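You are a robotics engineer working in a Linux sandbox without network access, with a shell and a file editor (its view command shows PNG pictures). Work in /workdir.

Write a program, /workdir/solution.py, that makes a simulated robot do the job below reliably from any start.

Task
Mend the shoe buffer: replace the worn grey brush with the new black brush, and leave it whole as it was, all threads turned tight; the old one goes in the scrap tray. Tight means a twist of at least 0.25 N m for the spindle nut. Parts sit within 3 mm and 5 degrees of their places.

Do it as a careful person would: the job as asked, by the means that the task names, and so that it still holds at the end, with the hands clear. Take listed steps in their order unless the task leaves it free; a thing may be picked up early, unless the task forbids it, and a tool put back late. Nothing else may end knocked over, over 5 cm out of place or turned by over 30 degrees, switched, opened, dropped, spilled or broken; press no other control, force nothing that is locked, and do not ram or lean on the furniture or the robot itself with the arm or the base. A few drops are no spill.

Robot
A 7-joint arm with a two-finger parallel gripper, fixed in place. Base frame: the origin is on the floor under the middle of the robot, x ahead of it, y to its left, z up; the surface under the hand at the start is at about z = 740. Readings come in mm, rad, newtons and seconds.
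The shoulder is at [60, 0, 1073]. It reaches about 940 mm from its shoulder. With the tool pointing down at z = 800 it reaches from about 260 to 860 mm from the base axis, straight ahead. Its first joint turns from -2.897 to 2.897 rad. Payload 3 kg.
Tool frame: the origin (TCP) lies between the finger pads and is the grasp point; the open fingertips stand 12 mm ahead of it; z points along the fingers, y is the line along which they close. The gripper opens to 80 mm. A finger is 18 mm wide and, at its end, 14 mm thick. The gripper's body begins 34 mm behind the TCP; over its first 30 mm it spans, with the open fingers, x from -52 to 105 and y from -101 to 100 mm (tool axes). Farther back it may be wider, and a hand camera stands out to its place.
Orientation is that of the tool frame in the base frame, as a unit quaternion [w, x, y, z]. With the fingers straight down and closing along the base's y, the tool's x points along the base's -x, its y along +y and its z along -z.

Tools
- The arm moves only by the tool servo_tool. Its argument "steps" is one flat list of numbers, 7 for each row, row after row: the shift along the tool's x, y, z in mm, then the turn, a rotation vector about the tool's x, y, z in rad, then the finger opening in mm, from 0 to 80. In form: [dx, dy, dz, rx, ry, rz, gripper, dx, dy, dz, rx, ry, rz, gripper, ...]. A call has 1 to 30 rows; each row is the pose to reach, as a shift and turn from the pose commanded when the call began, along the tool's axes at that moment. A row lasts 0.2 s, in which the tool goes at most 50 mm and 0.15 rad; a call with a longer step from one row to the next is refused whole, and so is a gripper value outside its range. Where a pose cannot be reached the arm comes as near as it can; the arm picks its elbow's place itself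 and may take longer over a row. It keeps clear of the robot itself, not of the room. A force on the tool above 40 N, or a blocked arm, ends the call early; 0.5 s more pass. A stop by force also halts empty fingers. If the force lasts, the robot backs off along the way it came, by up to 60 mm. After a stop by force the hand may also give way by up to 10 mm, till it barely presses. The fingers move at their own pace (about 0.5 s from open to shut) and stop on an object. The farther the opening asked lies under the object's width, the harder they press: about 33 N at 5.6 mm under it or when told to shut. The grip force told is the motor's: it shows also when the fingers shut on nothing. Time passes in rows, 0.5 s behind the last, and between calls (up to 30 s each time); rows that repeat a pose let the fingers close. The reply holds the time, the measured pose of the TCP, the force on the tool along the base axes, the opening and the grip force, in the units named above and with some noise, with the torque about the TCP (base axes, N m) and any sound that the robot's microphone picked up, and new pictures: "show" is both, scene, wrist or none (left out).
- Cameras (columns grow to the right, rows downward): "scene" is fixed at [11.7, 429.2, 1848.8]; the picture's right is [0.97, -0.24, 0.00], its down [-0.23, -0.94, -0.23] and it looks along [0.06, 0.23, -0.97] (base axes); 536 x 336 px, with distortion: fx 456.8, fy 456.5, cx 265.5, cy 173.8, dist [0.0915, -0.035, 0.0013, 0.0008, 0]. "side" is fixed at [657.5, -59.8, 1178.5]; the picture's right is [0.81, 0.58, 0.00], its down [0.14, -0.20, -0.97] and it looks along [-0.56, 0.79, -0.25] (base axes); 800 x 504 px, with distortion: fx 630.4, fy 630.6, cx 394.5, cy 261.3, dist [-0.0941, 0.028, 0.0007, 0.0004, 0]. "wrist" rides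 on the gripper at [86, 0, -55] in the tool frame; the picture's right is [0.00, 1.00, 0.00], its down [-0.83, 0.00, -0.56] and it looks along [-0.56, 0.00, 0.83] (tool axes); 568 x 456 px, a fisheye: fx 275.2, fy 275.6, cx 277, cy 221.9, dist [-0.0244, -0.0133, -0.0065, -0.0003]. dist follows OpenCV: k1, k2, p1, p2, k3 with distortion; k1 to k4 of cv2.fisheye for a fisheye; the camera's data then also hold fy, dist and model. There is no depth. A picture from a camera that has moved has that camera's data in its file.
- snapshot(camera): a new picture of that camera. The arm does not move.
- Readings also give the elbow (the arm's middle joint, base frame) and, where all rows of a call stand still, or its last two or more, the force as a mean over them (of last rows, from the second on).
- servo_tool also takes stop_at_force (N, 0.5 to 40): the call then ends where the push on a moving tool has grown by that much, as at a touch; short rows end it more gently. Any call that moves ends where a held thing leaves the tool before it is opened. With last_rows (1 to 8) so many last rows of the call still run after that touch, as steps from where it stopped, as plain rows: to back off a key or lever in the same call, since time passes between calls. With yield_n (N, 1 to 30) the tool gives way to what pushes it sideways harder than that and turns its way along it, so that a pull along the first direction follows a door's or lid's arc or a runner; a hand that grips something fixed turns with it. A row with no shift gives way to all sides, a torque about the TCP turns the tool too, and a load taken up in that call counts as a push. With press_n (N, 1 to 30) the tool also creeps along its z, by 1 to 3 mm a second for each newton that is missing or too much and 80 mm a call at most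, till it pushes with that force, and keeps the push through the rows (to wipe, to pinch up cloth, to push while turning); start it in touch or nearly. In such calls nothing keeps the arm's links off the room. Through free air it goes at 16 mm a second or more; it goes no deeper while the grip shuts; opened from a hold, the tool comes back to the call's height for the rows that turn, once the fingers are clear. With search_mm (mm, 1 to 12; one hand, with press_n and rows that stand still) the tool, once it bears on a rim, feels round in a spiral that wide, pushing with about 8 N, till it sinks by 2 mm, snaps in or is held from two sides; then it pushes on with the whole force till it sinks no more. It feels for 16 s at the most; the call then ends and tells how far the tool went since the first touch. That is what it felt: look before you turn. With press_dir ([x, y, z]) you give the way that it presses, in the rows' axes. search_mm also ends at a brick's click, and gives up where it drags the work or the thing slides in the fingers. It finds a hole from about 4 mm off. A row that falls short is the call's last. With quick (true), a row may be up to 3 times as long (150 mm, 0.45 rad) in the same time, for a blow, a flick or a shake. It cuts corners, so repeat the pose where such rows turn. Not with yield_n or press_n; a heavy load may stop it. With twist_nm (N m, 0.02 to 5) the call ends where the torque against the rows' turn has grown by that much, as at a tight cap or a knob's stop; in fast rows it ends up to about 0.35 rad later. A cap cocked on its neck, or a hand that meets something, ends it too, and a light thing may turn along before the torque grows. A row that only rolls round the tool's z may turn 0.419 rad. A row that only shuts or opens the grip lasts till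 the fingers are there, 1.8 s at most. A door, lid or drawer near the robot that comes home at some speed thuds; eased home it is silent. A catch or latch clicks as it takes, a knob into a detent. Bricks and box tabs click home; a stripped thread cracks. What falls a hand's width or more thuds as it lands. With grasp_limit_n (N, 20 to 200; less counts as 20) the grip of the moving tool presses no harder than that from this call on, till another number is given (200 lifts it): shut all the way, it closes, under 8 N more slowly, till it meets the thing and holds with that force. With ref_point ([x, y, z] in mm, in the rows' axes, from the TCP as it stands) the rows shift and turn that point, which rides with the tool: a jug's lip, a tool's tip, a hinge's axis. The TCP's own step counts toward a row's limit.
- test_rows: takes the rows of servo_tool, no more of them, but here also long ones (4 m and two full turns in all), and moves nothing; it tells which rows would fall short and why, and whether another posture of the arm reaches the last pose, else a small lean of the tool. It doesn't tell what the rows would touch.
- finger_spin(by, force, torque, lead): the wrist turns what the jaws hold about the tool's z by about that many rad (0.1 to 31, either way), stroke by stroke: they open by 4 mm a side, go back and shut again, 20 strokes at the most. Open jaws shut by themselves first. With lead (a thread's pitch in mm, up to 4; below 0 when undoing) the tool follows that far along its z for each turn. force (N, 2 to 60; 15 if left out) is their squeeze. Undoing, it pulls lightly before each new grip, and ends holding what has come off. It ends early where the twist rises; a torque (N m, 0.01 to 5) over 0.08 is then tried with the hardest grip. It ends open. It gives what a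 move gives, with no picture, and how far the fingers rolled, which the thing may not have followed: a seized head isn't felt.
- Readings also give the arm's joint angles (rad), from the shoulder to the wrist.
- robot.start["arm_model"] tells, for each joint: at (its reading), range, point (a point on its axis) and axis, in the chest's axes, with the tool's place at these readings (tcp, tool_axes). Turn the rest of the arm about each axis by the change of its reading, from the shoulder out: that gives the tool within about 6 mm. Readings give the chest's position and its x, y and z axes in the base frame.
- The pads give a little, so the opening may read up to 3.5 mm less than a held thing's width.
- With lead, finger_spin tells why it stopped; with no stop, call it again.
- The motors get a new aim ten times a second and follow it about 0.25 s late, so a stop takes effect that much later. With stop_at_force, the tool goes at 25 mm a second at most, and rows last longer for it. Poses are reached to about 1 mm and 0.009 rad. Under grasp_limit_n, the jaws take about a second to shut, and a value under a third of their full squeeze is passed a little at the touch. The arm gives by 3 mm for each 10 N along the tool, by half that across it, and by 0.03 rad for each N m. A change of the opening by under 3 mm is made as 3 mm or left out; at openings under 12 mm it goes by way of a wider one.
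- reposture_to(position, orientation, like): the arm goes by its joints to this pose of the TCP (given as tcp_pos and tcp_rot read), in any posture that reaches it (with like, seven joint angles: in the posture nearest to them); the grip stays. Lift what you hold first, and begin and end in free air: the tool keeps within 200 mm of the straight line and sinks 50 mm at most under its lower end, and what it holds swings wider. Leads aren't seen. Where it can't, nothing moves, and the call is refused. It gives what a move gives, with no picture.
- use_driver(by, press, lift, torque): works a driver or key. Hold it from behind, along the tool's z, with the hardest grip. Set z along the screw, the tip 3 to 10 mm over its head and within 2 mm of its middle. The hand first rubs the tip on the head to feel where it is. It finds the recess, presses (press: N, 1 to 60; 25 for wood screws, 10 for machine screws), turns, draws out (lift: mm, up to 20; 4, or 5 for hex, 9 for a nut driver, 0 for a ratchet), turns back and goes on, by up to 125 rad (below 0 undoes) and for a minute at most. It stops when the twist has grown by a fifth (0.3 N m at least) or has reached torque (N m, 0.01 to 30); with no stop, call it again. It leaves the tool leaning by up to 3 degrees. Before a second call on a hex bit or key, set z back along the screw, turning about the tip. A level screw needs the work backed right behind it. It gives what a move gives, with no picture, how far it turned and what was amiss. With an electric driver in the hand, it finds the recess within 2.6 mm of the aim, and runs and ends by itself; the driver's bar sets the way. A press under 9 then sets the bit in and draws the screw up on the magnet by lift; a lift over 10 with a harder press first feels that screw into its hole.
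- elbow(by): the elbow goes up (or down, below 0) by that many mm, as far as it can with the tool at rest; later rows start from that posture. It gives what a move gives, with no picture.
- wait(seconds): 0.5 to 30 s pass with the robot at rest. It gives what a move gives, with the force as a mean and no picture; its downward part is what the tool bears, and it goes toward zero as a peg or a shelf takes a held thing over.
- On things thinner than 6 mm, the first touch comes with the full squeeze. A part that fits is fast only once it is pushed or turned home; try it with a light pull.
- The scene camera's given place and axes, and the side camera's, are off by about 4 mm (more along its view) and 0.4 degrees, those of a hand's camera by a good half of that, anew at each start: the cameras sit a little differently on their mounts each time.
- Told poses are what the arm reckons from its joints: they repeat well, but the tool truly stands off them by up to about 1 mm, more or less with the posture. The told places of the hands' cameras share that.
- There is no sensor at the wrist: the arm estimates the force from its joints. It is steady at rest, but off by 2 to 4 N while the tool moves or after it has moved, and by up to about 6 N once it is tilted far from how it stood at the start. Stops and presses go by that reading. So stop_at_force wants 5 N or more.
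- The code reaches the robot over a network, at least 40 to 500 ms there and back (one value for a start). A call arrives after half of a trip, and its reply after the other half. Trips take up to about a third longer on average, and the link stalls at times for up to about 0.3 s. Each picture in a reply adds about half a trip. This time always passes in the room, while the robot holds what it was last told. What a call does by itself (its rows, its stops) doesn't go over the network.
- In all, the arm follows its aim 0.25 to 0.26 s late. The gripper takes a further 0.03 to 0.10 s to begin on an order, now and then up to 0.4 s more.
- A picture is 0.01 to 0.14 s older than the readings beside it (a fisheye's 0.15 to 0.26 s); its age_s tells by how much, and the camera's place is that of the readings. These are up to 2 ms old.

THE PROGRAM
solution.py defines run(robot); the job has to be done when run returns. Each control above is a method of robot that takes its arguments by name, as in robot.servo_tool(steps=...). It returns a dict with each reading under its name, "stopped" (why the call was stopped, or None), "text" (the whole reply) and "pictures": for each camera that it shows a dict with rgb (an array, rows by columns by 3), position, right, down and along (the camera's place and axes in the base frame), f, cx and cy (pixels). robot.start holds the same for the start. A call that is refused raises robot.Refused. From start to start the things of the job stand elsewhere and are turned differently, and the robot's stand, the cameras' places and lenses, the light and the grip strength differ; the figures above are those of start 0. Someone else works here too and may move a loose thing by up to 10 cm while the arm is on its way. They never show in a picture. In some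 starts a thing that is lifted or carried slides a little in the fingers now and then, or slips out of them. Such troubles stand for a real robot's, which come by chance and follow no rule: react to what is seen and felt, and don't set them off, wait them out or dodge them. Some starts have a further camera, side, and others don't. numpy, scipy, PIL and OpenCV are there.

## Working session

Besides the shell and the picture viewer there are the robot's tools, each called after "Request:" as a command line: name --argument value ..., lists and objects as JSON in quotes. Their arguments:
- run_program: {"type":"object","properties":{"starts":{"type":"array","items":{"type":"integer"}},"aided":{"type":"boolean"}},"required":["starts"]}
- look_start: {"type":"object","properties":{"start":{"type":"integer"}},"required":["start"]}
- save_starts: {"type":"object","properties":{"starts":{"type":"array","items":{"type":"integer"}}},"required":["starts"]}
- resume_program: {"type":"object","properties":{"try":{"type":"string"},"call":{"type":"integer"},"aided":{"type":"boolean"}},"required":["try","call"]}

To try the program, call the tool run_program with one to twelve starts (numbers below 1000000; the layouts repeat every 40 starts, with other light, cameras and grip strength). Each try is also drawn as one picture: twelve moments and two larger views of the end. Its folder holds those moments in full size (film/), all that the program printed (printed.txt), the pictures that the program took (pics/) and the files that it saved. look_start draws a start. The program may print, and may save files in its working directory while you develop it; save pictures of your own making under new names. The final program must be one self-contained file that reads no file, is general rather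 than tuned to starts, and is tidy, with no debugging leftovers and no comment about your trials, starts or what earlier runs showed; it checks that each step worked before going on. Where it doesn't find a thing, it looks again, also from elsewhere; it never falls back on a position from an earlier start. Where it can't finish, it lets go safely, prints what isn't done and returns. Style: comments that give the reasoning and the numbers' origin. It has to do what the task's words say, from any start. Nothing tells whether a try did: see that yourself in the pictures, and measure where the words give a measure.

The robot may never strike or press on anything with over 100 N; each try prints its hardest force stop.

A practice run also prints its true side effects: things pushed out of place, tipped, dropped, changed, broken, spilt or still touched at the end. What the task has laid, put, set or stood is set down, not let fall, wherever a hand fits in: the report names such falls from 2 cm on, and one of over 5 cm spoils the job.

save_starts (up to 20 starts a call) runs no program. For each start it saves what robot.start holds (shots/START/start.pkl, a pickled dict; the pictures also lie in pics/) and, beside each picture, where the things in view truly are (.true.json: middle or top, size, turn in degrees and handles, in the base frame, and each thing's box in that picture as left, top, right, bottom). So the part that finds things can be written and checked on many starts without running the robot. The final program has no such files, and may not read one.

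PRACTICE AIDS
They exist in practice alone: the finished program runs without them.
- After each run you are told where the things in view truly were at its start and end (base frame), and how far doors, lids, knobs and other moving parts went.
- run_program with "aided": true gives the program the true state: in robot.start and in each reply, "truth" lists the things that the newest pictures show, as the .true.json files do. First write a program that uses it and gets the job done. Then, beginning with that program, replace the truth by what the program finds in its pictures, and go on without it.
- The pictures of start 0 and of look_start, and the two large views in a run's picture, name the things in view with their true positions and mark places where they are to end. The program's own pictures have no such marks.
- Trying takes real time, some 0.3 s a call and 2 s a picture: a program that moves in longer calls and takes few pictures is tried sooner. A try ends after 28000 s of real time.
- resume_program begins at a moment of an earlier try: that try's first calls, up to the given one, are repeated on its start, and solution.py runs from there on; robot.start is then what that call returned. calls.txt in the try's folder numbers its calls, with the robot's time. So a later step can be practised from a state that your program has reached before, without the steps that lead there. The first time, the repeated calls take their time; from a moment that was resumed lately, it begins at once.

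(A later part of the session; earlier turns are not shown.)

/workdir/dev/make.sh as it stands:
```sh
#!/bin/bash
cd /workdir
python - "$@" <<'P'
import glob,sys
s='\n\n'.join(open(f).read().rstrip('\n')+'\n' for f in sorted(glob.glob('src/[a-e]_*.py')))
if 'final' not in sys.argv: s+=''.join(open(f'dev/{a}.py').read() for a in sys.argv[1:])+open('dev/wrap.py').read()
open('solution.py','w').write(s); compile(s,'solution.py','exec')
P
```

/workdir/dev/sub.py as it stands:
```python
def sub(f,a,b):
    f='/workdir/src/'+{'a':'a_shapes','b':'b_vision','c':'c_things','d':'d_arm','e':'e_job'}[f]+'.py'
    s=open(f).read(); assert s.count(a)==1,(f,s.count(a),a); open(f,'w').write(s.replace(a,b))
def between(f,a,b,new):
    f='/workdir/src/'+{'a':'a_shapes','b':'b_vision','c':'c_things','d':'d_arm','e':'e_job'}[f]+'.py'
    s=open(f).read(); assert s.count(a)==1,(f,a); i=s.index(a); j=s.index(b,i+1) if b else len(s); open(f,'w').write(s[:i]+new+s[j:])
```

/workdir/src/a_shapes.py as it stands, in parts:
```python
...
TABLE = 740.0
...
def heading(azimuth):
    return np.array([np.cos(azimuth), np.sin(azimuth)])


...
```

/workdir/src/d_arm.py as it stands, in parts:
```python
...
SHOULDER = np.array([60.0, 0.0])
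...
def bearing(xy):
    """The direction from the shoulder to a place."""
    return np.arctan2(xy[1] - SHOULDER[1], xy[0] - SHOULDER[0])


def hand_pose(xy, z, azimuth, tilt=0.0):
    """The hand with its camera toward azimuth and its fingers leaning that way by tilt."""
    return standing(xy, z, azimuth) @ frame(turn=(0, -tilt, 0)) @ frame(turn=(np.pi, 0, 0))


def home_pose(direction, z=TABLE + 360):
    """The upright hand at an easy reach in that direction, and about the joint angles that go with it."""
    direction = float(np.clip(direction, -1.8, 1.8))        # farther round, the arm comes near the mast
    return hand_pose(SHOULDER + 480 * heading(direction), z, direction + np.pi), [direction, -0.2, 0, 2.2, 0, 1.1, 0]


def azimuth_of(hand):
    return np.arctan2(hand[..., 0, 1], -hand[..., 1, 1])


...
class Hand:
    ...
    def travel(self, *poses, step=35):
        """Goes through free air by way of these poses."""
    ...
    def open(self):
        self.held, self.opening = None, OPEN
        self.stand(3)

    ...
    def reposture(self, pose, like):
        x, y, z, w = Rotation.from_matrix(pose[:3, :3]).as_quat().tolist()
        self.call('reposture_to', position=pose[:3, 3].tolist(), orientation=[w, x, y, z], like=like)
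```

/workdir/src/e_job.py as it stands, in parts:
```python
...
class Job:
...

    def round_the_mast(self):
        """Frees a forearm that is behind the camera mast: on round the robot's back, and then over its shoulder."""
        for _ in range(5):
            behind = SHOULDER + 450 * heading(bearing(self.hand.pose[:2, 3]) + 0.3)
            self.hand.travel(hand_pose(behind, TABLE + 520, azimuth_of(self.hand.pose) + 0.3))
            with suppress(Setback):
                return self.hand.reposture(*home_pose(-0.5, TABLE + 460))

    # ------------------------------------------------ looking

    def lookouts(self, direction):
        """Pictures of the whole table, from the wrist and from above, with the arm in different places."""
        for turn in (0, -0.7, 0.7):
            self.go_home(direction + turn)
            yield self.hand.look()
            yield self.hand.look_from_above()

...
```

Request:
run_program --starts '[3,900000]' --aided true

```text
start 3: the program ran to its end; ended at 13 s after 13 calls; force stops 0; side effects: none; picture: runs/024_start3/film.png
truly, at the start (base frame, mm): black brush middle [424.0, 706.0, 759.0], turned -152.0 degrees; spindle spacer middle [70.0, 690.0, 848.0], turned 0.0 degrees; polishing disc middle [70.0, 690.0, 871.0], turned 0.0 degrees; clamp plate middle [70.0, 690.0, 891.0], turned 0.0 degrees; spindle nut middle [70.0, 690.0, 905.0], turned 0.0 degrees; worn grey brush middle [70.0, 690.0, 821.0], turned 0.0 degrees; scrap top [260.0, 615.0, 744.0], turned 0.0 degrees
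truly, at the end (base frame, mm): black brush middle [424.0, 706.0, 759.0], turned -152.0 degrees; spindle spacer middle [70.0, 690.0, 848.0], turned 0.0 degrees; polishing disc middle [70.0, 690.0, 871.0], turned 0.0 degrees; clamp plate middle [70.0, 690.0, 891.0], turned 0.0 degrees; spindle nut middle [70.0, 690.0, 905.0], turned 0.0 degrees; worn grey brush middle [70.0, 690.0, 821.0], turned 0.0 degrees; scrap top [260.0, 615.0, 744.0], turned 0.0 degrees
start [-141.  376. 1202.] -180 [ 0.9 -0.7  0.8  2.1  0.5  1.6  1.6] [-89.9, -97.0, 1346.1] [0.1, 0.1, 0.1] []
420 1100 13 every row is in reach
420 1150 12 every row is in reach
420 1200 12 every row is in reach
480 1100 16 every row is in reach
480 1150 15 every row is in reach
480 1200 15 every row is in reach
540 1100 16 every row is in reach
540 1150 16 every row is in reach
540 1200 16 every row is in reach
step [-281.  337. 1140.] -163 [ 1.  -0.7  1.1  2.1  0.6  1.4  1.6] [-93.0, -103.9, 1342.1] [-1.6, 0.6, 1.9] []
refused -0.5 1100
refused -0.5 1200
home [ 234. -448. 1200.] 111 [-1.2 -0.3 -0.   2.  -0.   1.4  0. ] [58.1, 0.0, 1400.0] [-0.8, 0.6, -0.5] []

start 900000: the program ran to its end; ended at 12 s after 17 calls; force stops 0; side effects: none; picture: runs/024_start900000/film.png
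truly, at the start (base frame, mm): black brush middle [271.0, 791.0, 759.0], turned 78.0 degrees; polishing disc middle [70.0, 690.0, 871.0], turned 0.0 degrees; clamp plate middle [70.0, 690.0, 891.0], turned 0.0 degrees; spindle nut middle [70.0, 690.0, 905.0], turned 0.0 degrees; worn grey brush middle [70.0, 690.0, 821.0], turned 0.0 degrees; scrap top [260.0, 615.0, 744.0], turned 0.0 degrees
truly, at the end (base frame, mm): black brush middle [271.0, 791.0, 759.0], turned 78.0 degrees; polishing disc middle [70.0, 690.0, 871.0], turned 0.0 degrees; clamp plate middle [70.0, 690.0, 891.0], turned 0.0 degrees; spindle nut middle [70.0, 690.0, 905.0], turned 0.0 degrees; worn grey brush middle [70.0, 690.0, 821.0], turned 0.0 degrees; scrap top [260.0, 615.0, 744.0], turned 0.0 degrees
start [-190.  364. 1109.] 180 [ 1.  -0.7  1.   2.3  0.6  1.3  1.7] [-96.0, -106.0, 1339.0] [0.2, 0.0, 0.1] []
420 1100 12 every row is in reach
420 1150 12 every row is in reach
420 1200 13 every row is in reach
480 1100 15 every row is in reach
480 1150 15 every row is in reach
480 1200 15 every row is in reach
540 1100 16 every row is in reach
540 1150 16 every row is in reach
540 1200 16 every row is in reach
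step [-316.  298. 1140.] -163 [ 1.1 -0.7  1.1  2.1  0.6  1.4  1.7] [-85.9, -122.9, 1338.0] [-0.2, -1.6, 0.1] []
refused -0.5 1100
refused -0.5 1200
refused -1.2 1200
step [-388.  174. 1140.] -145 [ 1.3 -0.8  1.1  2.1  0.7  1.5  1.6] [-57.0, -174.1, 1323.0] [-1.3, -1.6, 0.1] []
refused -0.5 1100
refused -0.5 1200
home [ 234. -447. 1200.] 111 [-1.2 -0.3 -0.   2.  -0.   1.4 -0. ] [59.0, 0.9, 1399.9] [0.1, -3.0, 2.3] []
```

```bash
cd /workdir; cat > /tmp/ed.py <<'E'
exec(open('/workdir/dev/sub.py').read())
between('e','    def round_the_mast','    # ------------------------------------------------ looking','''    def round_the_mast(self):
        """Frees a forearm that is behind the camera mast: on under its head, and then over the robot's shoulder."""
        for _ in range(5):
            behind = SHOULDER + 480 * heading(bearing(self.hand.pose[:2, 3]) + 0.3)
            self.hand.travel(hand_pose(behind, TABLE + 400, azimuth_of(self.hand.pose) + 0.3))
            with suppress(Setback):
                return self.hand.reposture(*home_pose(-1.2, TABLE + 460))

''')
E
python /tmp/ed.py; dev/make.sh
```

```text
(no output)
```

Request:
run_program --starts '[3,900000,23,24,25,26,27,28,29,30,31,32]' --aided true

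```text
start 3: the program ran to its end; ended at 852 s after 217 calls; force stops 0; side effects: none; picture: runs/025_start3/film.png
truly, at the start (base frame, mm): black brush middle [424.0, 706.0, 759.0], turned -152.0 degrees; spindle spacer middle [70.0, 690.0, 848.0], turned 0.0 degrees; polishing disc middle [70.0, 690.0, 871.0], turned 0.0 degrees; clamp plate middle [70.0, 690.0, 891.0], turned 0.0 degrees; spindle nut middle [70.0, 690.0, 905.0], turned 0.0 degrees; worn grey brush middle [70.0, 690.0, 821.0], turned 0.0 degrees; scrap top [260.0, 615.0, 744.0], turned 0.0 degrees
truly, at the end (base frame, mm): black brush middle [70.0, 690.0, 821.0], turned 180.0 degrees; spindle spacer middle [70.0, 690.0, 848.0], turned -1.0 degrees; polishing disc middle [70.0, 690.0, 871.0], turned 1.0 degrees; clamp plate middle [70.0, 690.0, 891.0], turned -1.0 degrees; spindle nut middle [70.0, 690.0, 905.0], turned -36.0 degrees; worn grey brush middle [261.0, 611.0, 763.0], turned -29.0 degrees; scrap top [260.0, 615.0, 744.0], turned 0.0 degrees; shoe buffer leaflet middle [-45.0, 909.0, 873.0], turned 17.0 degrees; scrap tray middle [260.0, 615.0, 752.0], turned 0.0 degrees
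Done: the black brush is on, the nut is tight and the worn brush is in the tray.

start 900000: the program ran to its end; ended at 801 s after 214 calls; force stops 0; side effects: none; picture: runs/025_start900000/film.png
truly, at the start (base frame, mm): black brush middle [271.0, 791.0, 759.0], turned 78.0 degrees; polishing disc middle [70.0, 690.0, 871.0], turned 0.0 degrees; clamp plate middle [70.0, 690.0, 891.0], turned 0.0 degrees; spindle nut middle [70.0, 690.0, 905.0], turned 0.0 degrees; worn grey brush middle [70.0, 690.0, 821.0], turned 0.0 degrees; scrap top [260.0, 615.0, 744.0], turned 0.0 degrees
truly, at the end (base frame, mm): black brush middle [70.0, 690.0, 821.0], turned 90.0 degrees; polishing disc middle [70.0, 690.0, 871.0], turned 0.0 degrees; clamp plate middle [70.0, 690.0, 891.0], turned 0.0 degrees; spindle nut middle [70.0, 690.0, 905.0], turned -39.0 degrees; worn grey brush middle [261.0, 616.0, 763.0], turned 0.0 degrees; scrap top [260.0, 615.0, 744.0], turned 0.0 degrees; scrap tray middle [260.0, 615.0, 752.0], turned 0.0 degrees; shoe buffer leaflet middle [-36.0, 962.0, 873.0], turned -1.0 degrees
Done: the black brush is on, the nut is tight and the worn brush is in the tray.

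start 23: the program ran to its end; ended at 904 s after 209 calls; force stops 0; side effects: none; picture: runs/025_start23/film.png
truly, at the start (base frame, mm): black brush middle [811.0, 68.0, 759.0], turned -177.0 degrees; spindle spacer middle [690.0, 280.0, 848.0], turned -90.0 degrees; polishing disc middle [690.0, 280.0, 871.0], turned -90.0 degrees; clamp plate middle [690.0, 280.0, 891.0], turned -90.0 degrees; spindle nut middle [690.0, 280.0, 905.0], turned -90.0 degrees; worn grey brush middle [690.0, 280.0, 821.0], turned -90.0 degrees; scrap top [615.0, 90.0, 744.0], turned -90.0 degrees
truly, at the end (base frame, mm): black brush middle [690.0, 281.0, 821.0], turned -180.0 degrees; spindle spacer middle [690.0, 281.0, 848.0], turned -90.0 degrees; polishing disc middle [690.0, 280.0, 871.0], turned -90.0 degrees; clamp plate middle [690.0, 280.0, 891.0], turned -91.0 degrees; spindle nut middle [690.0, 280.0, 905.0], turned -161.0 degrees; worn grey brush middle [616.0, 91.0, 763.0], turned -120.0 degrees; scrap top [615.0, 90.0, 744.0], turned -90.0 degrees; shoe buffer leaflet middle [901.0, 417.0, 873.0], turned -77.0 degrees; scrap tray middle [615.0, 90.0, 752.0], turned -90.0 degrees
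Done: the black brush is on, the nut is tight and the worn brush is in the tray.

start 24: the program ran to its end; ended at 806 s after 214 calls; force stops 0; side effects: none; picture: runs/025_start24/film.png
truly, at the start (base frame, mm): black brush middle [662.0, -13.0, 759.0], turned -1.0 degrees; polishing disc middle [690.0, 330.0, 871.0], turned -90.0 degrees; clamp plate middle [690.0, 330.0, 891.0], turned -90.0 degrees; spindle nut middle [690.0, 330.0, 905.0], turned -90.0 degrees; worn grey brush middle [690.0, 330.0, 821.0], turned -90.0 degrees; scrap top [615.0, 140.0, 744.0], turned -90.0 degrees; scrap tray middle [615.0, 140.0, 752.0], turned -90.0 degrees
truly, at the end (base frame, mm): black brush middle [690.0, 330.0, 821.0], turned 90.0 degrees; polishing disc middle [690.0, 330.0, 871.0], turned -90.0 degrees; clamp plate middle [690.0, 330.0, 891.0], turned -90.0 degrees; spindle nut middle [690.0, 330.0, 905.0], turned -5.0 degrees; worn grey brush middle [616.0, 140.0, 763.0], turned -120.0 degrees; scrap top [615.0, 140.0, 744.0], turned -90.0 degrees; shoe buffer leaflet middle [911.0, 340.0, 873.0], turned -89.0 degrees; scrap tray middle [615.0, 140.0, 752.0], turned -90.0 degrees
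Done: the black brush is on, the nut is tight and the worn brush is in the tray.

start 25: the program ran to its end; ended at 886 s after 217 calls; force stops 0; side effects: none; picture: runs/025_start25/film.png
truly, at the start (base frame, mm): black brush middle [568.0, -509.0, 759.0], turned -44.0 degrees; polishing disc middle [650.0, -325.0, 871.0], turned -135.0 degrees; clamp plate middle [650.0, -325.0, 891.0], turned -135.0 degrees; spindle nut middle [650.0, -325.0, 905.0], turned -135.0 degrees; worn grey brush middle [650.0, -325.0, 821.0], turned -135.0 degrees; scrap top [463.0, -407.0, 744.0], turned -135.0 degrees; scrap tray middle [463.0, -407.0, 752.0], turned -135.0 degrees
truly, at the end (base frame, mm): black brush middle [651.0, -326.0, 821.0], turned -45.0 degrees; polishing disc middle [651.0, -325.0, 871.0], turned -135.0 degrees; clamp plate middle [650.0, -326.0, 891.0], turned -45.0 degrees; spindle nut middle [650.0, -325.0, 905.0], turned -92.0 degrees; worn grey brush middle [464.0, -407.0, 763.0], turned -150.0 degrees; scrap top [463.0, -407.0, 744.0], turned -135.0 degrees; scrap tray middle [463.0, -407.0, 752.0], turned -135.0 degrees; shoe buffer leaflet middle [842.0, -539.0, 873.0], turned -129.0 degrees
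Setback: the spindle spacer is not where it was
Done: the black brush is on, the nut is tight and the worn brush is in the tray.

start 26: the program ran to its end; ended at 827 s after 219 calls; force stops 0; side effects: none; picture: runs/025_start26/film.png
truly, at the start (base frame, mm): black brush middle [860.0, 90.0, 759.0], turned -159.0 degrees; spindle spacer middle [790.0, 230.0, 848.0], turned -90.0 degrees; polishing disc middle [790.0, 230.0, 871.0], turned -90.0 degrees; clamp plate middle [790.0, 230.0, 891.0], turned -90.0 degrees; spindle nut middle [790.0, 230.0, 905.0], turned -90.0 degrees; worn grey brush middle [790.0, 230.0, 821.0], turned -90.0 degrees; scrap top [715.0, 40.0, 744.0], turned -90.0 degrees
truly, at the end (base frame, mm): black brush middle [790.0, 230.0, 821.0], turned 180.0 degrees; spindle spacer middle [790.0, 230.0, 848.0], turned -90.0 degrees; polishing disc middle [790.0, 230.0, 871.0], turned -90.0 degrees; clamp plate middle [790.0, 230.0, 891.0], turned 0.0 degrees; spindle nut middle [790.0, 230.0, 905.0], turned -82.0 degrees; worn grey brush middle [722.0, 42.0, 763.0], turned -104.0 degrees; scrap top [715.0, 40.0, 744.0], turned -90.0 degrees; scrap tray middle [715.0, 40.0, 752.0], turned -90.0 degrees; shoe buffer leaflet middle [1098.0, 216.0, 873.0], turned -92.0 degrees
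Setback: the clamp plate has been moved
Done: the black brush is on, the nut is tight and the worn brush is in the tray.

start 27: the program ran to its end; ended at 821 s after 208 calls; force stops 0; side effects: none; picture: runs/025_start27/film.png
truly, at the start (base frame, mm): black brush middle [671.0, -482.0, 759.0], turned 125.0 degrees; polishing disc middle [721.0, -255.0, 871.0], turned -135.0 degrees; clamp plate middle [721.0, -255.0, 891.0], turned -135.0 degrees; spindle nut middle [721.0, -255.0, 905.0], turned -135.0 degrees; worn grey brush middle [721.0, -255.0, 821.0], turned -135.0 degrees; scrap top [534.0, -336.0, 744.0], turned -135.0 degrees
truly, at the end (base frame, mm): black brush middle [721.0, -255.0, 821.0], turned 135.0 degrees; polishing disc middle [721.0, -255.0, 871.0], turned -135.0 degrees; clamp plate middle [722.0, -255.0, 891.0], turned -135.0 degrees; spindle nut middle [721.0, -255.0, 905.0], turned 175.0 degrees; worn grey brush middle [535.0, -336.0, 763.0], turned -165.0 degrees; scrap top [534.0, -336.0, 744.0], turned -135.0 degrees; shoe buffer leaflet middle [965.0, -300.0, 873.0], turned -133.0 degrees; scrap tray middle [534.0, -336.0, 752.0], turned -135.0 degrees
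Done: the black brush is on, the nut is tight and the worn brush is in the tray.

start 28: the program ran to its end; ended at 770 s after 211 calls; force stops 0; side effects: none; picture: runs/025_start28/film.png
truly, at the start (base frame, mm): black brush middle [584.0, 584.0, 759.0], turned -149.0 degrees; polishing disc middle [361.0, 686.0, 871.0], turned -45.0 degrees; clamp plate middle [361.0, 686.0, 891.0], turned -45.0 degrees; spindle nut middle [361.0, 686.0, 905.0], turned -45.0 degrees; worn grey brush middle [361.0, 686.0, 821.0], turned -45.0 degrees; scrap top [442.0, 499.0, 744.0], turned -45.0 degrees
truly, at the end (base frame, mm): black brush middle [361.0, 686.0, 821.0], turned -136.0 degrees; polishing disc middle [361.0, 686.0, 871.0], turned -45.0 degrees; clamp plate middle [361.0, 686.0, 891.0], turned 45.0 degrees; spindle nut middle [361.0, 686.0, 905.0], turned -65.0 degrees; worn grey brush middle [444.0, 499.0, 763.0], turned -75.0 degrees; scrap top [442.0, 499.0, 744.0], turned -45.0 degrees; shoe buffer leaflet middle [439.0, 884.0, 873.0], turned -52.0 degrees; scrap tray middle [442.0, 499.0, 752.0], turned -45.0 degrees
Done: the black brush is on, the nut is tight and the worn brush is in the tray.

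start 29: the program ran to its end; ended at 785 s after 209 calls; force stops 0; side effects: none; picture: runs/025_start29/film.png
truly, at the start (base frame, mm): black brush middle [794.0, -198.0, 759.0], turned 95.0 degrees; spindle spacer middle [690.0, 130.0, 848.0], turned -90.0 degrees; polishing disc middle [690.0, 130.0, 871.0], turned -90.0 degrees; clamp plate middle [690.0, 130.0, 891.0], turned -90.0 degrees; spindle nut middle [690.0, 130.0, 905.0], turned -90.0 degrees; worn grey brush middle [690.0, 130.0, 821.0], turned -90.0 degrees; scrap top [615.0, -60.0, 744.0], turned -90.0 degrees
truly, at the end (base frame, mm): black brush middle [690.0, 130.0, 821.0], turned 90.0 degrees; spindle spacer middle [690.0, 130.0, 848.0], turned -90.0 degrees; polishing disc middle [690.0, 130.0, 871.0], turned 0.0 degrees; clamp plate middle [690.0, 130.0, 891.0], turned -90.0 degrees; spindle nut middle [690.0, 130.0, 905.0], turned -90.0 degrees; worn grey brush middle [617.0, -61.0, 763.0], turned -120.0 degrees; scrap top [615.0, -60.0, 744.0], turned -90.0 degrees; scrap tray middle [615.0, -60.0, 752.0], turned -90.0 degrees; shoe buffer leaflet middle [946.0, 278.0, 873.0], turned -100.0 degrees
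Done: the black brush is on, the nut is tight and the worn brush is in the tray.

start 30: the program ran to its end; ended at 846 s after 232 calls; force stops 0; side effects: none; picture: runs/025_start30/film.png
truly, at the start (base frame, mm): black brush middle [679.0, 531.0, 759.0], turned 105.0 degrees; polishing disc middle [467.0, 580.0, 871.0], turned -45.0 degrees; clamp plate middle [467.0, 580.0, 891.0], turned -45.0 degrees; spindle nut middle [467.0, 580.0, 905.0], turned -45.0 degrees; worn grey brush middle [467.0, 580.0, 821.0], turned -45.0 degrees; scrap top [548.0, 392.0, 744.0], turned -45.0 degrees
truly, at the end (base frame, mm): black brush middle [467.0, 579.0, 821.0], turned 45.0 degrees; polishing disc middle [466.0, 580.0, 871.0], turned -45.0 degrees; clamp plate middle [467.0, 580.0, 891.0], turned -46.0 degrees; spindle nut middle [467.0, 580.0, 905.0], turned 56.0 degrees; worn grey brush middle [549.0, 392.0, 763.0], turned -45.0 degrees; scrap top [548.0, 392.0, 744.0], turned -45.0 degrees; shoe buffer leaflet middle [505.0, 809.0, 873.0], turned -46.0 degrees; scrap tray middle [548.0, 392.0, 752.0], turned -45.0 degrees
Setback: the spindle nut has left the fingers
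Setback: the spindle nut has left the fingers
Done: the black brush is on, the nut is tight and the worn brush is in the tray.

start 31: the program ran to its end; ended at 896 s after 226 calls; force stops 0; side effects: none; picture: runs/025_start31/film.png
truly, at the start (base frame, mm): black brush middle [924.0, 175.0, 759.0], turned -138.0 degrees; polishing disc middle [740.0, 380.0, 871.0], turned -90.0 degrees; clamp plate middle [740.0, 380.0, 891.0], turned -90.0 degrees; spindle nut middle [740.0, 380.0, 905.0], turned -90.0 degrees; worn grey brush middle [740.0, 380.0, 821.0], turned -90.0 degrees; scrap top [665.0, 190.0, 744.0], turned -90.0 degrees
truly, at the end (base frame, mm): black brush middle [740.0, 381.0, 821.0], turned -180.0 degrees; polishing disc middle [740.0, 380.0, 871.0], turned -91.0 degrees; clamp plate middle [740.0, 380.0, 891.0], turned 0.0 degrees; spindle nut middle [740.0, 380.0, 905.0], turned -178.0 degrees; worn grey brush middle [667.0, 190.0, 763.0], turned -136.0 degrees; scrap top [665.0, 190.0, 744.0], turned -90.0 degrees; shoe buffer leaflet middle [954.0, 513.0, 873.0], turned -77.0 degrees; scrap tray middle [665.0, 190.0, 752.0], turned -90.0 degrees
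Setback: the polishing disc has left the fingers
Done: the black brush is on, the nut is tight and the worn brush is in the tray.

start 32: the program ran to its end; ended at 924 s after 236 calls; force stops 0; side effects: none; picture: runs/025_start32/film.png
truly, at the start (base frame, mm): black brush middle [745.0, 344.0, 759.0], turned 22.0 degrees; polishing disc middle [640.0, 380.0, 871.0], turned -90.0 degrees; clamp plate middle [640.0, 380.0, 891.0], turned -90.0 degrees; spindle nut middle [640.0, 380.0, 905.0], turned -90.0 degrees; worn grey brush middle [640.0, 380.0, 821.0], turned -90.0 degrees; scrap top [679.0, 116.0, 744.0], turned -102.0 degrees
truly, at the end (base frame, mm): black brush middle [640.0, 380.0, 821.0], turned 0.0 degrees; polishing disc middle [640.0, 380.0, 871.0], turned -90.0 degrees; clamp plate middle [640.0, 380.0, 891.0], turned -1.0 degrees; spindle nut middle [640.0, 380.0, 905.0], turned -138.0 degrees; worn grey brush middle [681.0, 116.0, 763.0], turned -120.0 degrees; scrap top [679.0, 116.0, 744.0], turned -102.0 degrees; shoe buffer leaflet middle [958.0, 394.0, 873.0], turned -89.0 degrees; scrap tray middle [679.0, 116.0, 752.0], turned -102.0 degrees
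Setback: the black brush needs another grip
Setback: the fingers shut to 0.0 mm, which is not the clamp plate
Done: the black brush is on, the nut is tight and the worn brush is in the tray.
```

```bash
cd /workdir; for k in 25 26 30 31 32; do echo "=== $k"; grep -B7 -A2 SETBACK runs/025_start$k/trace.txt | grep -v plan | cut -c1-210; done; echo; grep -B6 -A2 SETBACK runs/023_start17/trace.txt | grep -v plan | cut -c1-200;  grep -B6 -A2 SETBACK runs/023_start20/trace.txt | grep -v plan | cut -c1-200
```

```text
=== 25
123 494.9 move.take.approach.travel [741.   36.5 950.5] az -66 t 45.1 F [-0.6  2.   0.5] w 70.3 |  
124 496.0 move.take.approach.relocate.look.look [741.   36.3 950.6] az -66 t 45.1 F [-0.8  2.1  0.6] w 70.3 |  
       locate spindle spacer [741.7  34.4 740. ] lean 0.0 share 1.00 err [0.7 0.4 0. ] yaw -0.9 true tilt 0
125 499.6 move.take.approach.close_in.travel [740.2  37.7 802.5] az -66 t 44.5 F [-1.5  1.3  1.5] w 70.3 |  
126 500.7 move.take.approach.close_in.relocate.look.look [740.3  37.7 802.6] az -66 t 44.6 F [-1.8  1.3  1.5] w 70.3 |  
       locate spindle spacer None
       locate spindle spacer None
  SETBACK the spindle spacer is not where it was
127 504.9 rise.travel [739.9  37.3 945.2] az -66 t 44.6 F [-0.8  2.3 -0.8] w 70.3 |  
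=== 26
159 552.4 move.take.approach.travel [611.8 290.6 945.6] az -50 t 0.2 F [-1.6  1.5  0.8] w 69.6 |  
160 553.3 move.take.approach.relocate.look.look [612.2 290.6 945.6] az -50 t 0.0 F [-1.6  1.5  0.8] w 69.6 |  
       locate clamp plate [611.8 291.3 739.8] lean 0.0 share 0.95 err [ 1.8  1.3 -0.2] yaw 2.3 true tilt 0
161 556.5 move.take.approach.close_in.travel [611.9 291.5 798.6] az -50 t 0.2 F [-0.2  0.5  0. ] w 69.6 |  
162 557.3 move.take.approach.close_in.relocate.look.look [611.9 291.5 798.8] az -50 t 0.0 F [-0.3  0.5 -0.1] w 69.6 |  
       locate clamp plate [589.7 236.7 740.1] lean 0.0 share 0.91 err [ 1.7 -0.3  0.1] yaw 0.4 true tilt 0
       locate clamp plate [589.7 236.7 740.1] lean 0.0 share 0.91 err [ 1.7 -0.3  0.1] yaw 0.5 true tilt 0
  SETBACK the clamp plate has been moved
163 561.2 rise.travel [611.1 291.4 945.4] az -50 t 0.1 F [ 0.7 -0.4 -1.1] w 69.6 |  
=== 30
 33 241.8 move.take.unscrew.spin [467.1 580.5 923.3] az 91 t 0.2 F [-0.1 -0.3  0.7] w 36.4 | it has come off its thread and is still held fingers rolled: -6.807 strokes: 3 stopped: it has come off its thread an
 34 243.2 move.take.unscrew.shut [467.1 580.5 923.2] az 91 t 0.2 F [-0.1 -0.2  0.6] w 36.0 |  
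 35 244.4 move.take.rise.travel [466.9 580.3 946.2] az 91 t 0.2 F [ 1.  -0.2  1.2] w 36.0 |  
 36 245.1 move.measure_grip.look.look [467.  580.3 946. ] az 91 t 0.2 F [ 0.9 -0.1  1.4] w 36.0 |  
       locate_held spindle nut [467.8 580.3 931.5] lean 0.4 share 0.64 in tool [-0.   0.8 14.5] err [0.7 0.3 0.5] yaw -1.5 true tilt 0
 37 248.2 move.park.lay.carry.travel [289.1 670.2 946.3] az 90 t -0.0 F [ 0.1 -0.8  1.1] w 0.0 | stopped in row 8: the held thing left the tool; the commande heard: thud stopped in row 8: the held thing left th
  SETBACK the spindle nut has left the fingers
 38 249.7 rise.open [288.9 669.5 946.7] az 90 t 0.1 F [ 0.7 -0.2  1.3] w 69.6 |  
--
 51 283.1 move.take.shut [345.8 594.1 757.9] az -23 t 44.9 F [-0.3 -3.   0.7] w 36.0 |  
 52 287.1 move.take.rise.travel [344.6 593.5 949.3] az -23 t 44.9 F [ 0.1 -1.9 -0.6] w 36.0 |  
 53 287.8 move.measure_grip.look.look [344.6 593.5 948.9] az -23 t 44.9 F [-0.1 -1.9 -0.5] w 36.0 |  
       locate_held spindle nut [347.3 593.8 949.4] lean 178.7 share 0.91 in tool [ 2.1 -1.3  1.3] err [0.5 0.8 0.4] yaw 19.2 true tilt 180
 54 292.3 move.park.lay.carry.travel [257.  610.3 948.5] az -30 t -32.0 F [0.1 0.6 1.1] w 36.0 |  
 55 293.7 move.park.lay.travel [256.2 610.3 851.8] az -30 t -32.1 F [-1.2  1.1  2.4] w 0.0 | stopped in row 5: the held thing left the tool; the commande heard: thud stopped in row 5: the held thing left the to
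  SETBACK the spindle nut has left the fingers
 56 295.2 rise.open [256.2 610.4 851.8] az -30 t -32.0 F [-1.6  0.6  2.2] w 70.3 |  
 57 297.6 rise.travel [256.3 609.7 944.9] az -30 t -32.0 F [2.1 0.1 1.2] w 70.3 |  
=== 31
146 521.2 move.take.approach.close_in.feel [467.1 560.7 771.4] az -51 t 0.2 F [1. 1. 2.] w 69.9 |  
147 522.9 move.take.shut [467.1 560.8 771.3] az -51 t 0.1 F [0.9 0.7 1.8] w 28.9 |  
148 527.2 move.take.rise.travel [467.7 560.6 963.4] az -51 t 0.2 F [1.6 1.8 0.6] w 28.6 |  
149 528.1 move.measure_grip.look.look [467.7 560.6 963.3] az -51 t 0.2 F [1.6 1.8 0.6] w 28.6 |  
       locate_held polishing disc [467.6 558.8 928. ] lean 0.1 share 0.34 in tool [ 1.2  1.3 35.3] err [-1.4 -0.2  1. ] yaw 0.5 true tilt 0
150 532.1 move.mount.carry.travel [643.  444.7 967.3] az -61 t 0.1 F [2.3 1.2 0.4] w 0.0 | stopped in row 8: the held thing left the tool; the commande heard: thud stopped in row 8: the held thing left the tool
  SETBACK the polishing disc has left the fingers
151 533.8 rise.open [643.  444.8 967.3] az -61 t 0.2 F [2.3 1.2 0.4] w 70.2 |  
=== 32
107 429.1 move.take.approach.close_in.relocate.look.look [745.9 345.7 823.4] az -59 t -0.4 F [-1.6  0.   0.9] w 70.0 |  
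       locate black brush [745.7 345.6 740.2] lean 0.0 share 0.92 err [0.7 1.6 0.2] yaw 0.1 true tilt 0
108 433.8 move.take.approach.close_in.feel [745.5 346.  777.4] az -59 t 0.1 F [-1.2  1.7  1.7] w 70.0 |  
109 435.6 move.take.shut [745.6 346.  777.6] az -59 t 0.1 F [-1.6  1.6  1.9] w 35.3 |  
110 439.9 move.take.rise.travel [746.  346.5 969.7] az -59 t 0.1 F [-1.3  0.7 -0.5] w 35.3 |  
111 440.9 move.measure_grip.look.look [746.1 346.4 969.5] az -59 t 0.1 F [-1.3  0.8 -0.6] w 35.3 |  
       locate_held black brush [747.9 345.5 932.9] lean 0.0 share 0.95 in tool [ 1.6 -0.9 36.6] err [0.9 0.5 0.9] yaw -0.6 true tilt 0
  SETBACK the black brush needs another grip
112 447.0 park.lay.carry.travel [789.  -66.7 969.8] az -90 t 0.2 F [ 1.5  0.4 -0.2] w 35.3 |  
--
174 611.0 move.take.approach.relocate.look.look [461.1 471.8 945.6] az -82 t -0.1 F [-0.6 -0.7 -0.4] w 70.0 |  
       locate clamp plate [461.3 472.3 739.8] lean 0.0 share 0.89 err [ 0.3  1.3 -0.2] yaw -0.2 true tilt 0
175 614.4 move.take.approach.close_in.travel [462.4 472.4 799.4] az -82 t -0.1 F [ 0.4 -1.2  0.6] w 70.0 |  
176 615.5 move.take.approach.close_in.relocate.look.look [462.4 472.3 799.5] az -82 t -0.1 F [ 0.4 -1.3  0.6] w 70.0 |  
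       locate clamp plate [461.2 472.7 739.7] lean 0.0 share 0.84 err [ 0.2  1.7 -0.3] yaw 0.6 true tilt 0
177 620.0 move.take.approach.close_in.feel [461.  473.5 753.9] az -82 t -0.1 F [0.1 1.9 2.6] w 70.0 |  
178 622.1 move.take.shut [460.6 472.5 754. ] az -82 t 0.1 F [-0.5  0.4  1.8] w 0.0 |  
  SETBACK the fingers shut to 0.0 mm, which is not the clamp plate
179 623.9 rise.open [460.6 472.5 754. ] az -82 t 0.1 F [-0.6  0.6  1.7] w 69.6 |  
180 628.2 rise.travel [461.8 473.4 945. ] az -82 t 0.1 F [0.1 2.1 0.8] w 69.6 |  

156 598.0 move.take.approach.relocate.look.look [489.  431.9 946.3] az -48 t 0.2 F [-0.4  0.1 -1.9] w 69.4 |  
       locate clamp plate [489.1 432.4 739.9] lean 0.0 share 0.92 err [-0.9  1.4 -0.1] yaw 0.9 true tilt 0
157 601.5 move.take.approach.close_in.travel [488.9 432.5 799.3] az -47 t -0.1 F [-0.3 -0.6 -1.2] w 69.4 |  
158 602.6 move.take.approach.close_in.relocate.look.look [489.  432.5 799.5] az -47 t -0.1 F [-0.3 -0.8 -1.2] w 69.4 |  
       locate clamp plate [438.2 387.9 739.7] lean 0.0 share 0.91 err [-0.8  0.9 -0.3] yaw 1.1 true tilt 0
       locate clamp plate [438.2 387.9 739.7] lean 0.0 share 0.92 err [-0.8  0.9 -0.3] yaw 0.5 true tilt 0
  SETBACK the clamp plate has been moved
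159 606.8 rise.travel [489.4 432.2 944.9] az -47 t -0.1 F [-1.  -2.1 -1.6] w 69.4 |  
154 567.5 move.take.approach.close_in.travel [660.4 362.4 799.6] az -111 t 0.0 F [-1.7  0.2  1.6] w 69.8 |  
155 568.5 move.take.approach.close_in.relocate.look.look [660.3 362.4 799.7] az -111 t 0.0 F [-1.4  0.2  1.5] w 69.8 |  
       locate clamp plate [659.9 361.  740.6] lean 0.1 share 0.82 err [0.9 0.  0.6] yaw 0.5 true tilt 0
156 572.9 move.take.approach.close_in.feel [660.  360.6 755. ] az -112 t -0.0 F [-0.6  0.2  1.1] w 69.8 |  
157 574.7 move.take.shut [660.  360.6 755.1] az -112 t -0.0 F [-0.3  0.4  1.4] w 44.7 |  
158 578.8 move.take.rise.travel [659.5 360.5 942.2] az -112 t -0.0 F [-1.2 -1.1  3.1] w 0.0 | stopped in row 16: the held thing left the tool; the command heard: thud stopped in row 16: the held thing
  SETBACK the clamp plate has left the fingers
159 580.6 rise.open [659.5 360.5 942.3] az -112 t -0.0 F [-1.5 -1.   3.5] w 70.0 |  
```

```bash
cd /workdir; wc src/*.py; cat dev/make.sh; cat src/a_shapes.py
```

```text
  183   934  6934 src/a_shapes.py
  189  1197  9582 src/b_vision.py
  241  1842 13507 src/c_things.py
  282  1729 13841 src/d_arm.py
  545  2959 25692 src/e_job.py
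 1440  8661 69556 total
#!/bin/bash
cd /workdir
python - "$@" <<'P'
import glob,sys
s='\n\n'.join(open(f).read().rstrip('\n')+'\n' for f in sorted(glob.glob('src/[a-e]_*.py')))
if 'final' not in sys.argv: s+=''.join(open(f'dev/{a}.py').read() for a in sys.argv[1:])+open('dev/wrap.py').read()
open('solution.py','w').write(s); compile(s,'solution.py','exec')
P
"""Mends the shoe buffer: takes the stack off its spindle, scraps the worn brush, builds the stack up again.

Lengths are in mm and angles in rad. A pose is a 4 x 4 matrix in the base frame unless its name says otherwise.
A thing's own frame lies in the middle of its foot, with z up.
"""
from contextlib import suppress
from copy import copy
from dataclasses import dataclass, replace
from itertools import chain, product

import cv2
import numpy as np
from numpy.linalg import inv, norm
from scipy.optimize import least_squares
from scipy.spatial.transform import Rotation

TABLE = 740.0
QUARTER = np.pi / 2
ROUND = np.radians(np.arange(0, 360, 15))
UP = np.array([0.0, 0.0, 1.0])


class Setback(Exception):
    """A step went wrong, but may be tried again."""


class Stuck(Exception):
    """The job cannot be finished."""


# ---------------------------------------------------------------- poses

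def frame(place=(0, 0, 0), turn=(0, 0, 0)):
    """A pose from a place and a rotation vector, or a stack of poses from stacks of them."""
    place, turn = np.broadcast_arrays(np.array(place, float), np.array(turn, float))
    pose = np.tile(np.eye(4), place.shape[:-1] + (1, 1))
    pose[..., :3, :3] = Rotation.from_rotvec(turn.copy()).as_matrix()
    pose[..., :3, 3] = place
    return pose


def turn_of(pose):
    return Rotation.from_matrix(pose[..., :3, :3]).as_rotvec()


def standing(xy, z, yaw=0.0):
    return frame((xy[0], xy[1], z), (0, 0, yaw))


def at_height(pose, z):
    return frame((0, 0, z - pose[2, 3])) @ pose


def apply(pose, points):
    """Points through one pose, or through a stack of poses."""
    return points @ np.swapaxes(pose[..., :3, :3], -1, -2) + pose[..., None, :3, 3]


def heading(azimuth):
    return np.array([np.cos(azimuth), np.sin(azimuth)])


def yaw_of(pose):
    return np.arctan2(pose[1, 0] - pose[0, 1], pose[0, 0] + pose[1, 1])


def lean_of(pose):
    return np.arccos(np.clip(pose[2, 2], -1, 1))


def wrap(angle, period=2 * np.pi):
    return (angle + period / 2) % period - period / 2


def grid(*axes):
    return np.stack(np.meshgrid(*axes, indexing='ij'), -1).reshape(-1, len(axes)).astype(float)


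def span(half, step):
    return np.arange(-half, half + step / 2, step)


# ---------------------------------------------------------------- shapes

@dataclass(frozen=True)
class Solid:
    """An upright cylinder (half: its radius) or box (half: its two half widths) from low to high."""
    half: tuple
    low: float
    high: float
    rims: str = ''      # the rims that show as clean edges in a picture: 't'op, 'b'ottom
    wall: float = 0.0   # the thickness of its wall, if it is hollow

    def distance(self, points):
        if len(self.half) == 1:
            out = np.hypot(points[..., 0], points[..., 1]) - self.half[0]
        else:
            beyond = np.abs(points[..., :2]) - self.half
            out = norm(np.maximum(beyond, 0), axis=-1) + np.minimum(beyond.max(-1), 0)
        if self.wall:
            out = np.maximum(out, -out - self.wall)
        over = np.maximum(points[..., 2] - self.high, self.low - points[..., 2])
        return np.hypot(np.maximum(out, 0), np.maximum(over, 0)) + np.minimum(np.maximum(out, over), 0)

    def hides(self, points, eye, skin=0.15):
        """Whether the solid, less a thin skin so that its own rims stay visible, is between points and eye."""
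        ray = eye - points + 1e-9
        ends = [(np.array([[self.low + skin], [self.high - skin]]) - points[:, 2]) / ray[:, 2]]
        sides = np.array([[-1], [1]])
        if len(self.half) == 1:
            a, b = (ray[:, :2] ** 2).sum(1), (ray[:, :2] * points[:, :2]).sum(1)
            c = (points[:, :2] ** 2).sum(1) - (self.half[0] - skin) ** 2
            ends.append((sides * np.sqrt(np.maximum(b * b - a * c, 0)) - b) / a)
        else:
            ends += [(sides * (self.half[k] - skin) - points[:, k]) / ray[:, k] for k in (0, 1)]
        ends = np.sort(ends, axis=1)
        return np.maximum(ends[:, 0].max(0), 0) < np.minimum(ends[:, 1].min(0), 1)


def loop(half, z):
    """Points round a level circle or rectangle, and the direction of the line at each."""
    if len(half) == 1:
        angle = np.linspace(0, 2 * np.pi, 64 if half[0] > 10 else 24, endpoint=False)
        along = np.c_[-np.sin(angle), np.cos(angle)]
        flat = half[0] * np.c_[np.cos(angle), np.sin(angle)]
    else:
        out = np.repeat([[1, 0], [0, 1], [-1, 0], [0, -1]], 12, axis=0)
        along = np.c_[-out[:, 1], out[:, 0]]
        # The corners are left out: they are rounded or blurred.
        flat = (out + along * np.tile(np.linspace(-0.78, 0.78, 12), 4)[:, None]) * half
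    return np.c_[flat, np.full(len(flat), z)], np.c_[along, np.zeros(len(flat))]


@dataclass(eq=False)
class Thing:
    name: str
    solids: tuple
    rings: tuple = ()       # its look from above: (colour, inner radius, outer radius, height)
    hole: tuple = ()        # half size of the opening in its top
    seat: float = 0.0       # height of its foot over the table when it is on the spindle
    ledge: float = 0.0      # for a part too wide for the fingers: the height of its hub's foot
    tilt: float = 0.0       # lean of a hand that can take it along the spindle
    soft: float = 0.0       # for a part that gives in the grip: the opening at which it begins to
    two_faced: bool = False  # whether it is the same upside down
    pose: np.ndarray = None
    place: str = 'table'    # upright on it; or 'spindle', 'tray', 'hand', 'lost', or 'astray' anywhere else

    @property
    def xy(self):
        return self.pose[:2, 3]

    @property
    def height(self):
        return np.ceil(max(solid.high for solid in self.solids))

    @property
    def radius(self):
        return max(norm(solid.half) for solid in self.solids)

    def middle(self, pose):
        """The middle of the piece that the fingers take."""
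        return pose[:3, 3] + pose[:3, 2] * (self.ledge + self.height) / 2

    def lowest(self, pose):
        """The height of a round thing's lowest point."""
        return pose[2, 3] + min(z * pose[2, 2] - solid.half[0] * norm(pose[2, :2])
                                for solid in self.solids for z in (solid.low, solid.high))

    def outline(self, eye):
        """The points of its edges that are seen from the eye (in its frame), and the edges' directions."""
        loops = [loop(solid.half, solid.high if rim == 't' else solid.low)
                 for solid in self.solids for rim in solid.rims]
        if self.hole:
            loops.append(loop(self.hole, self.height))
        points, along = (np.concatenate(part) for part in zip(*loops))
        seen = ~np.any([solid.hides(points, eye) for solid in self.solids], axis=0)
        return points[seen], along[seen]

    def distance(self, points):
        local = apply(inv(self.pose), points)
        return np.min([solid.distance(local) for solid in self.solids], axis=0)
```

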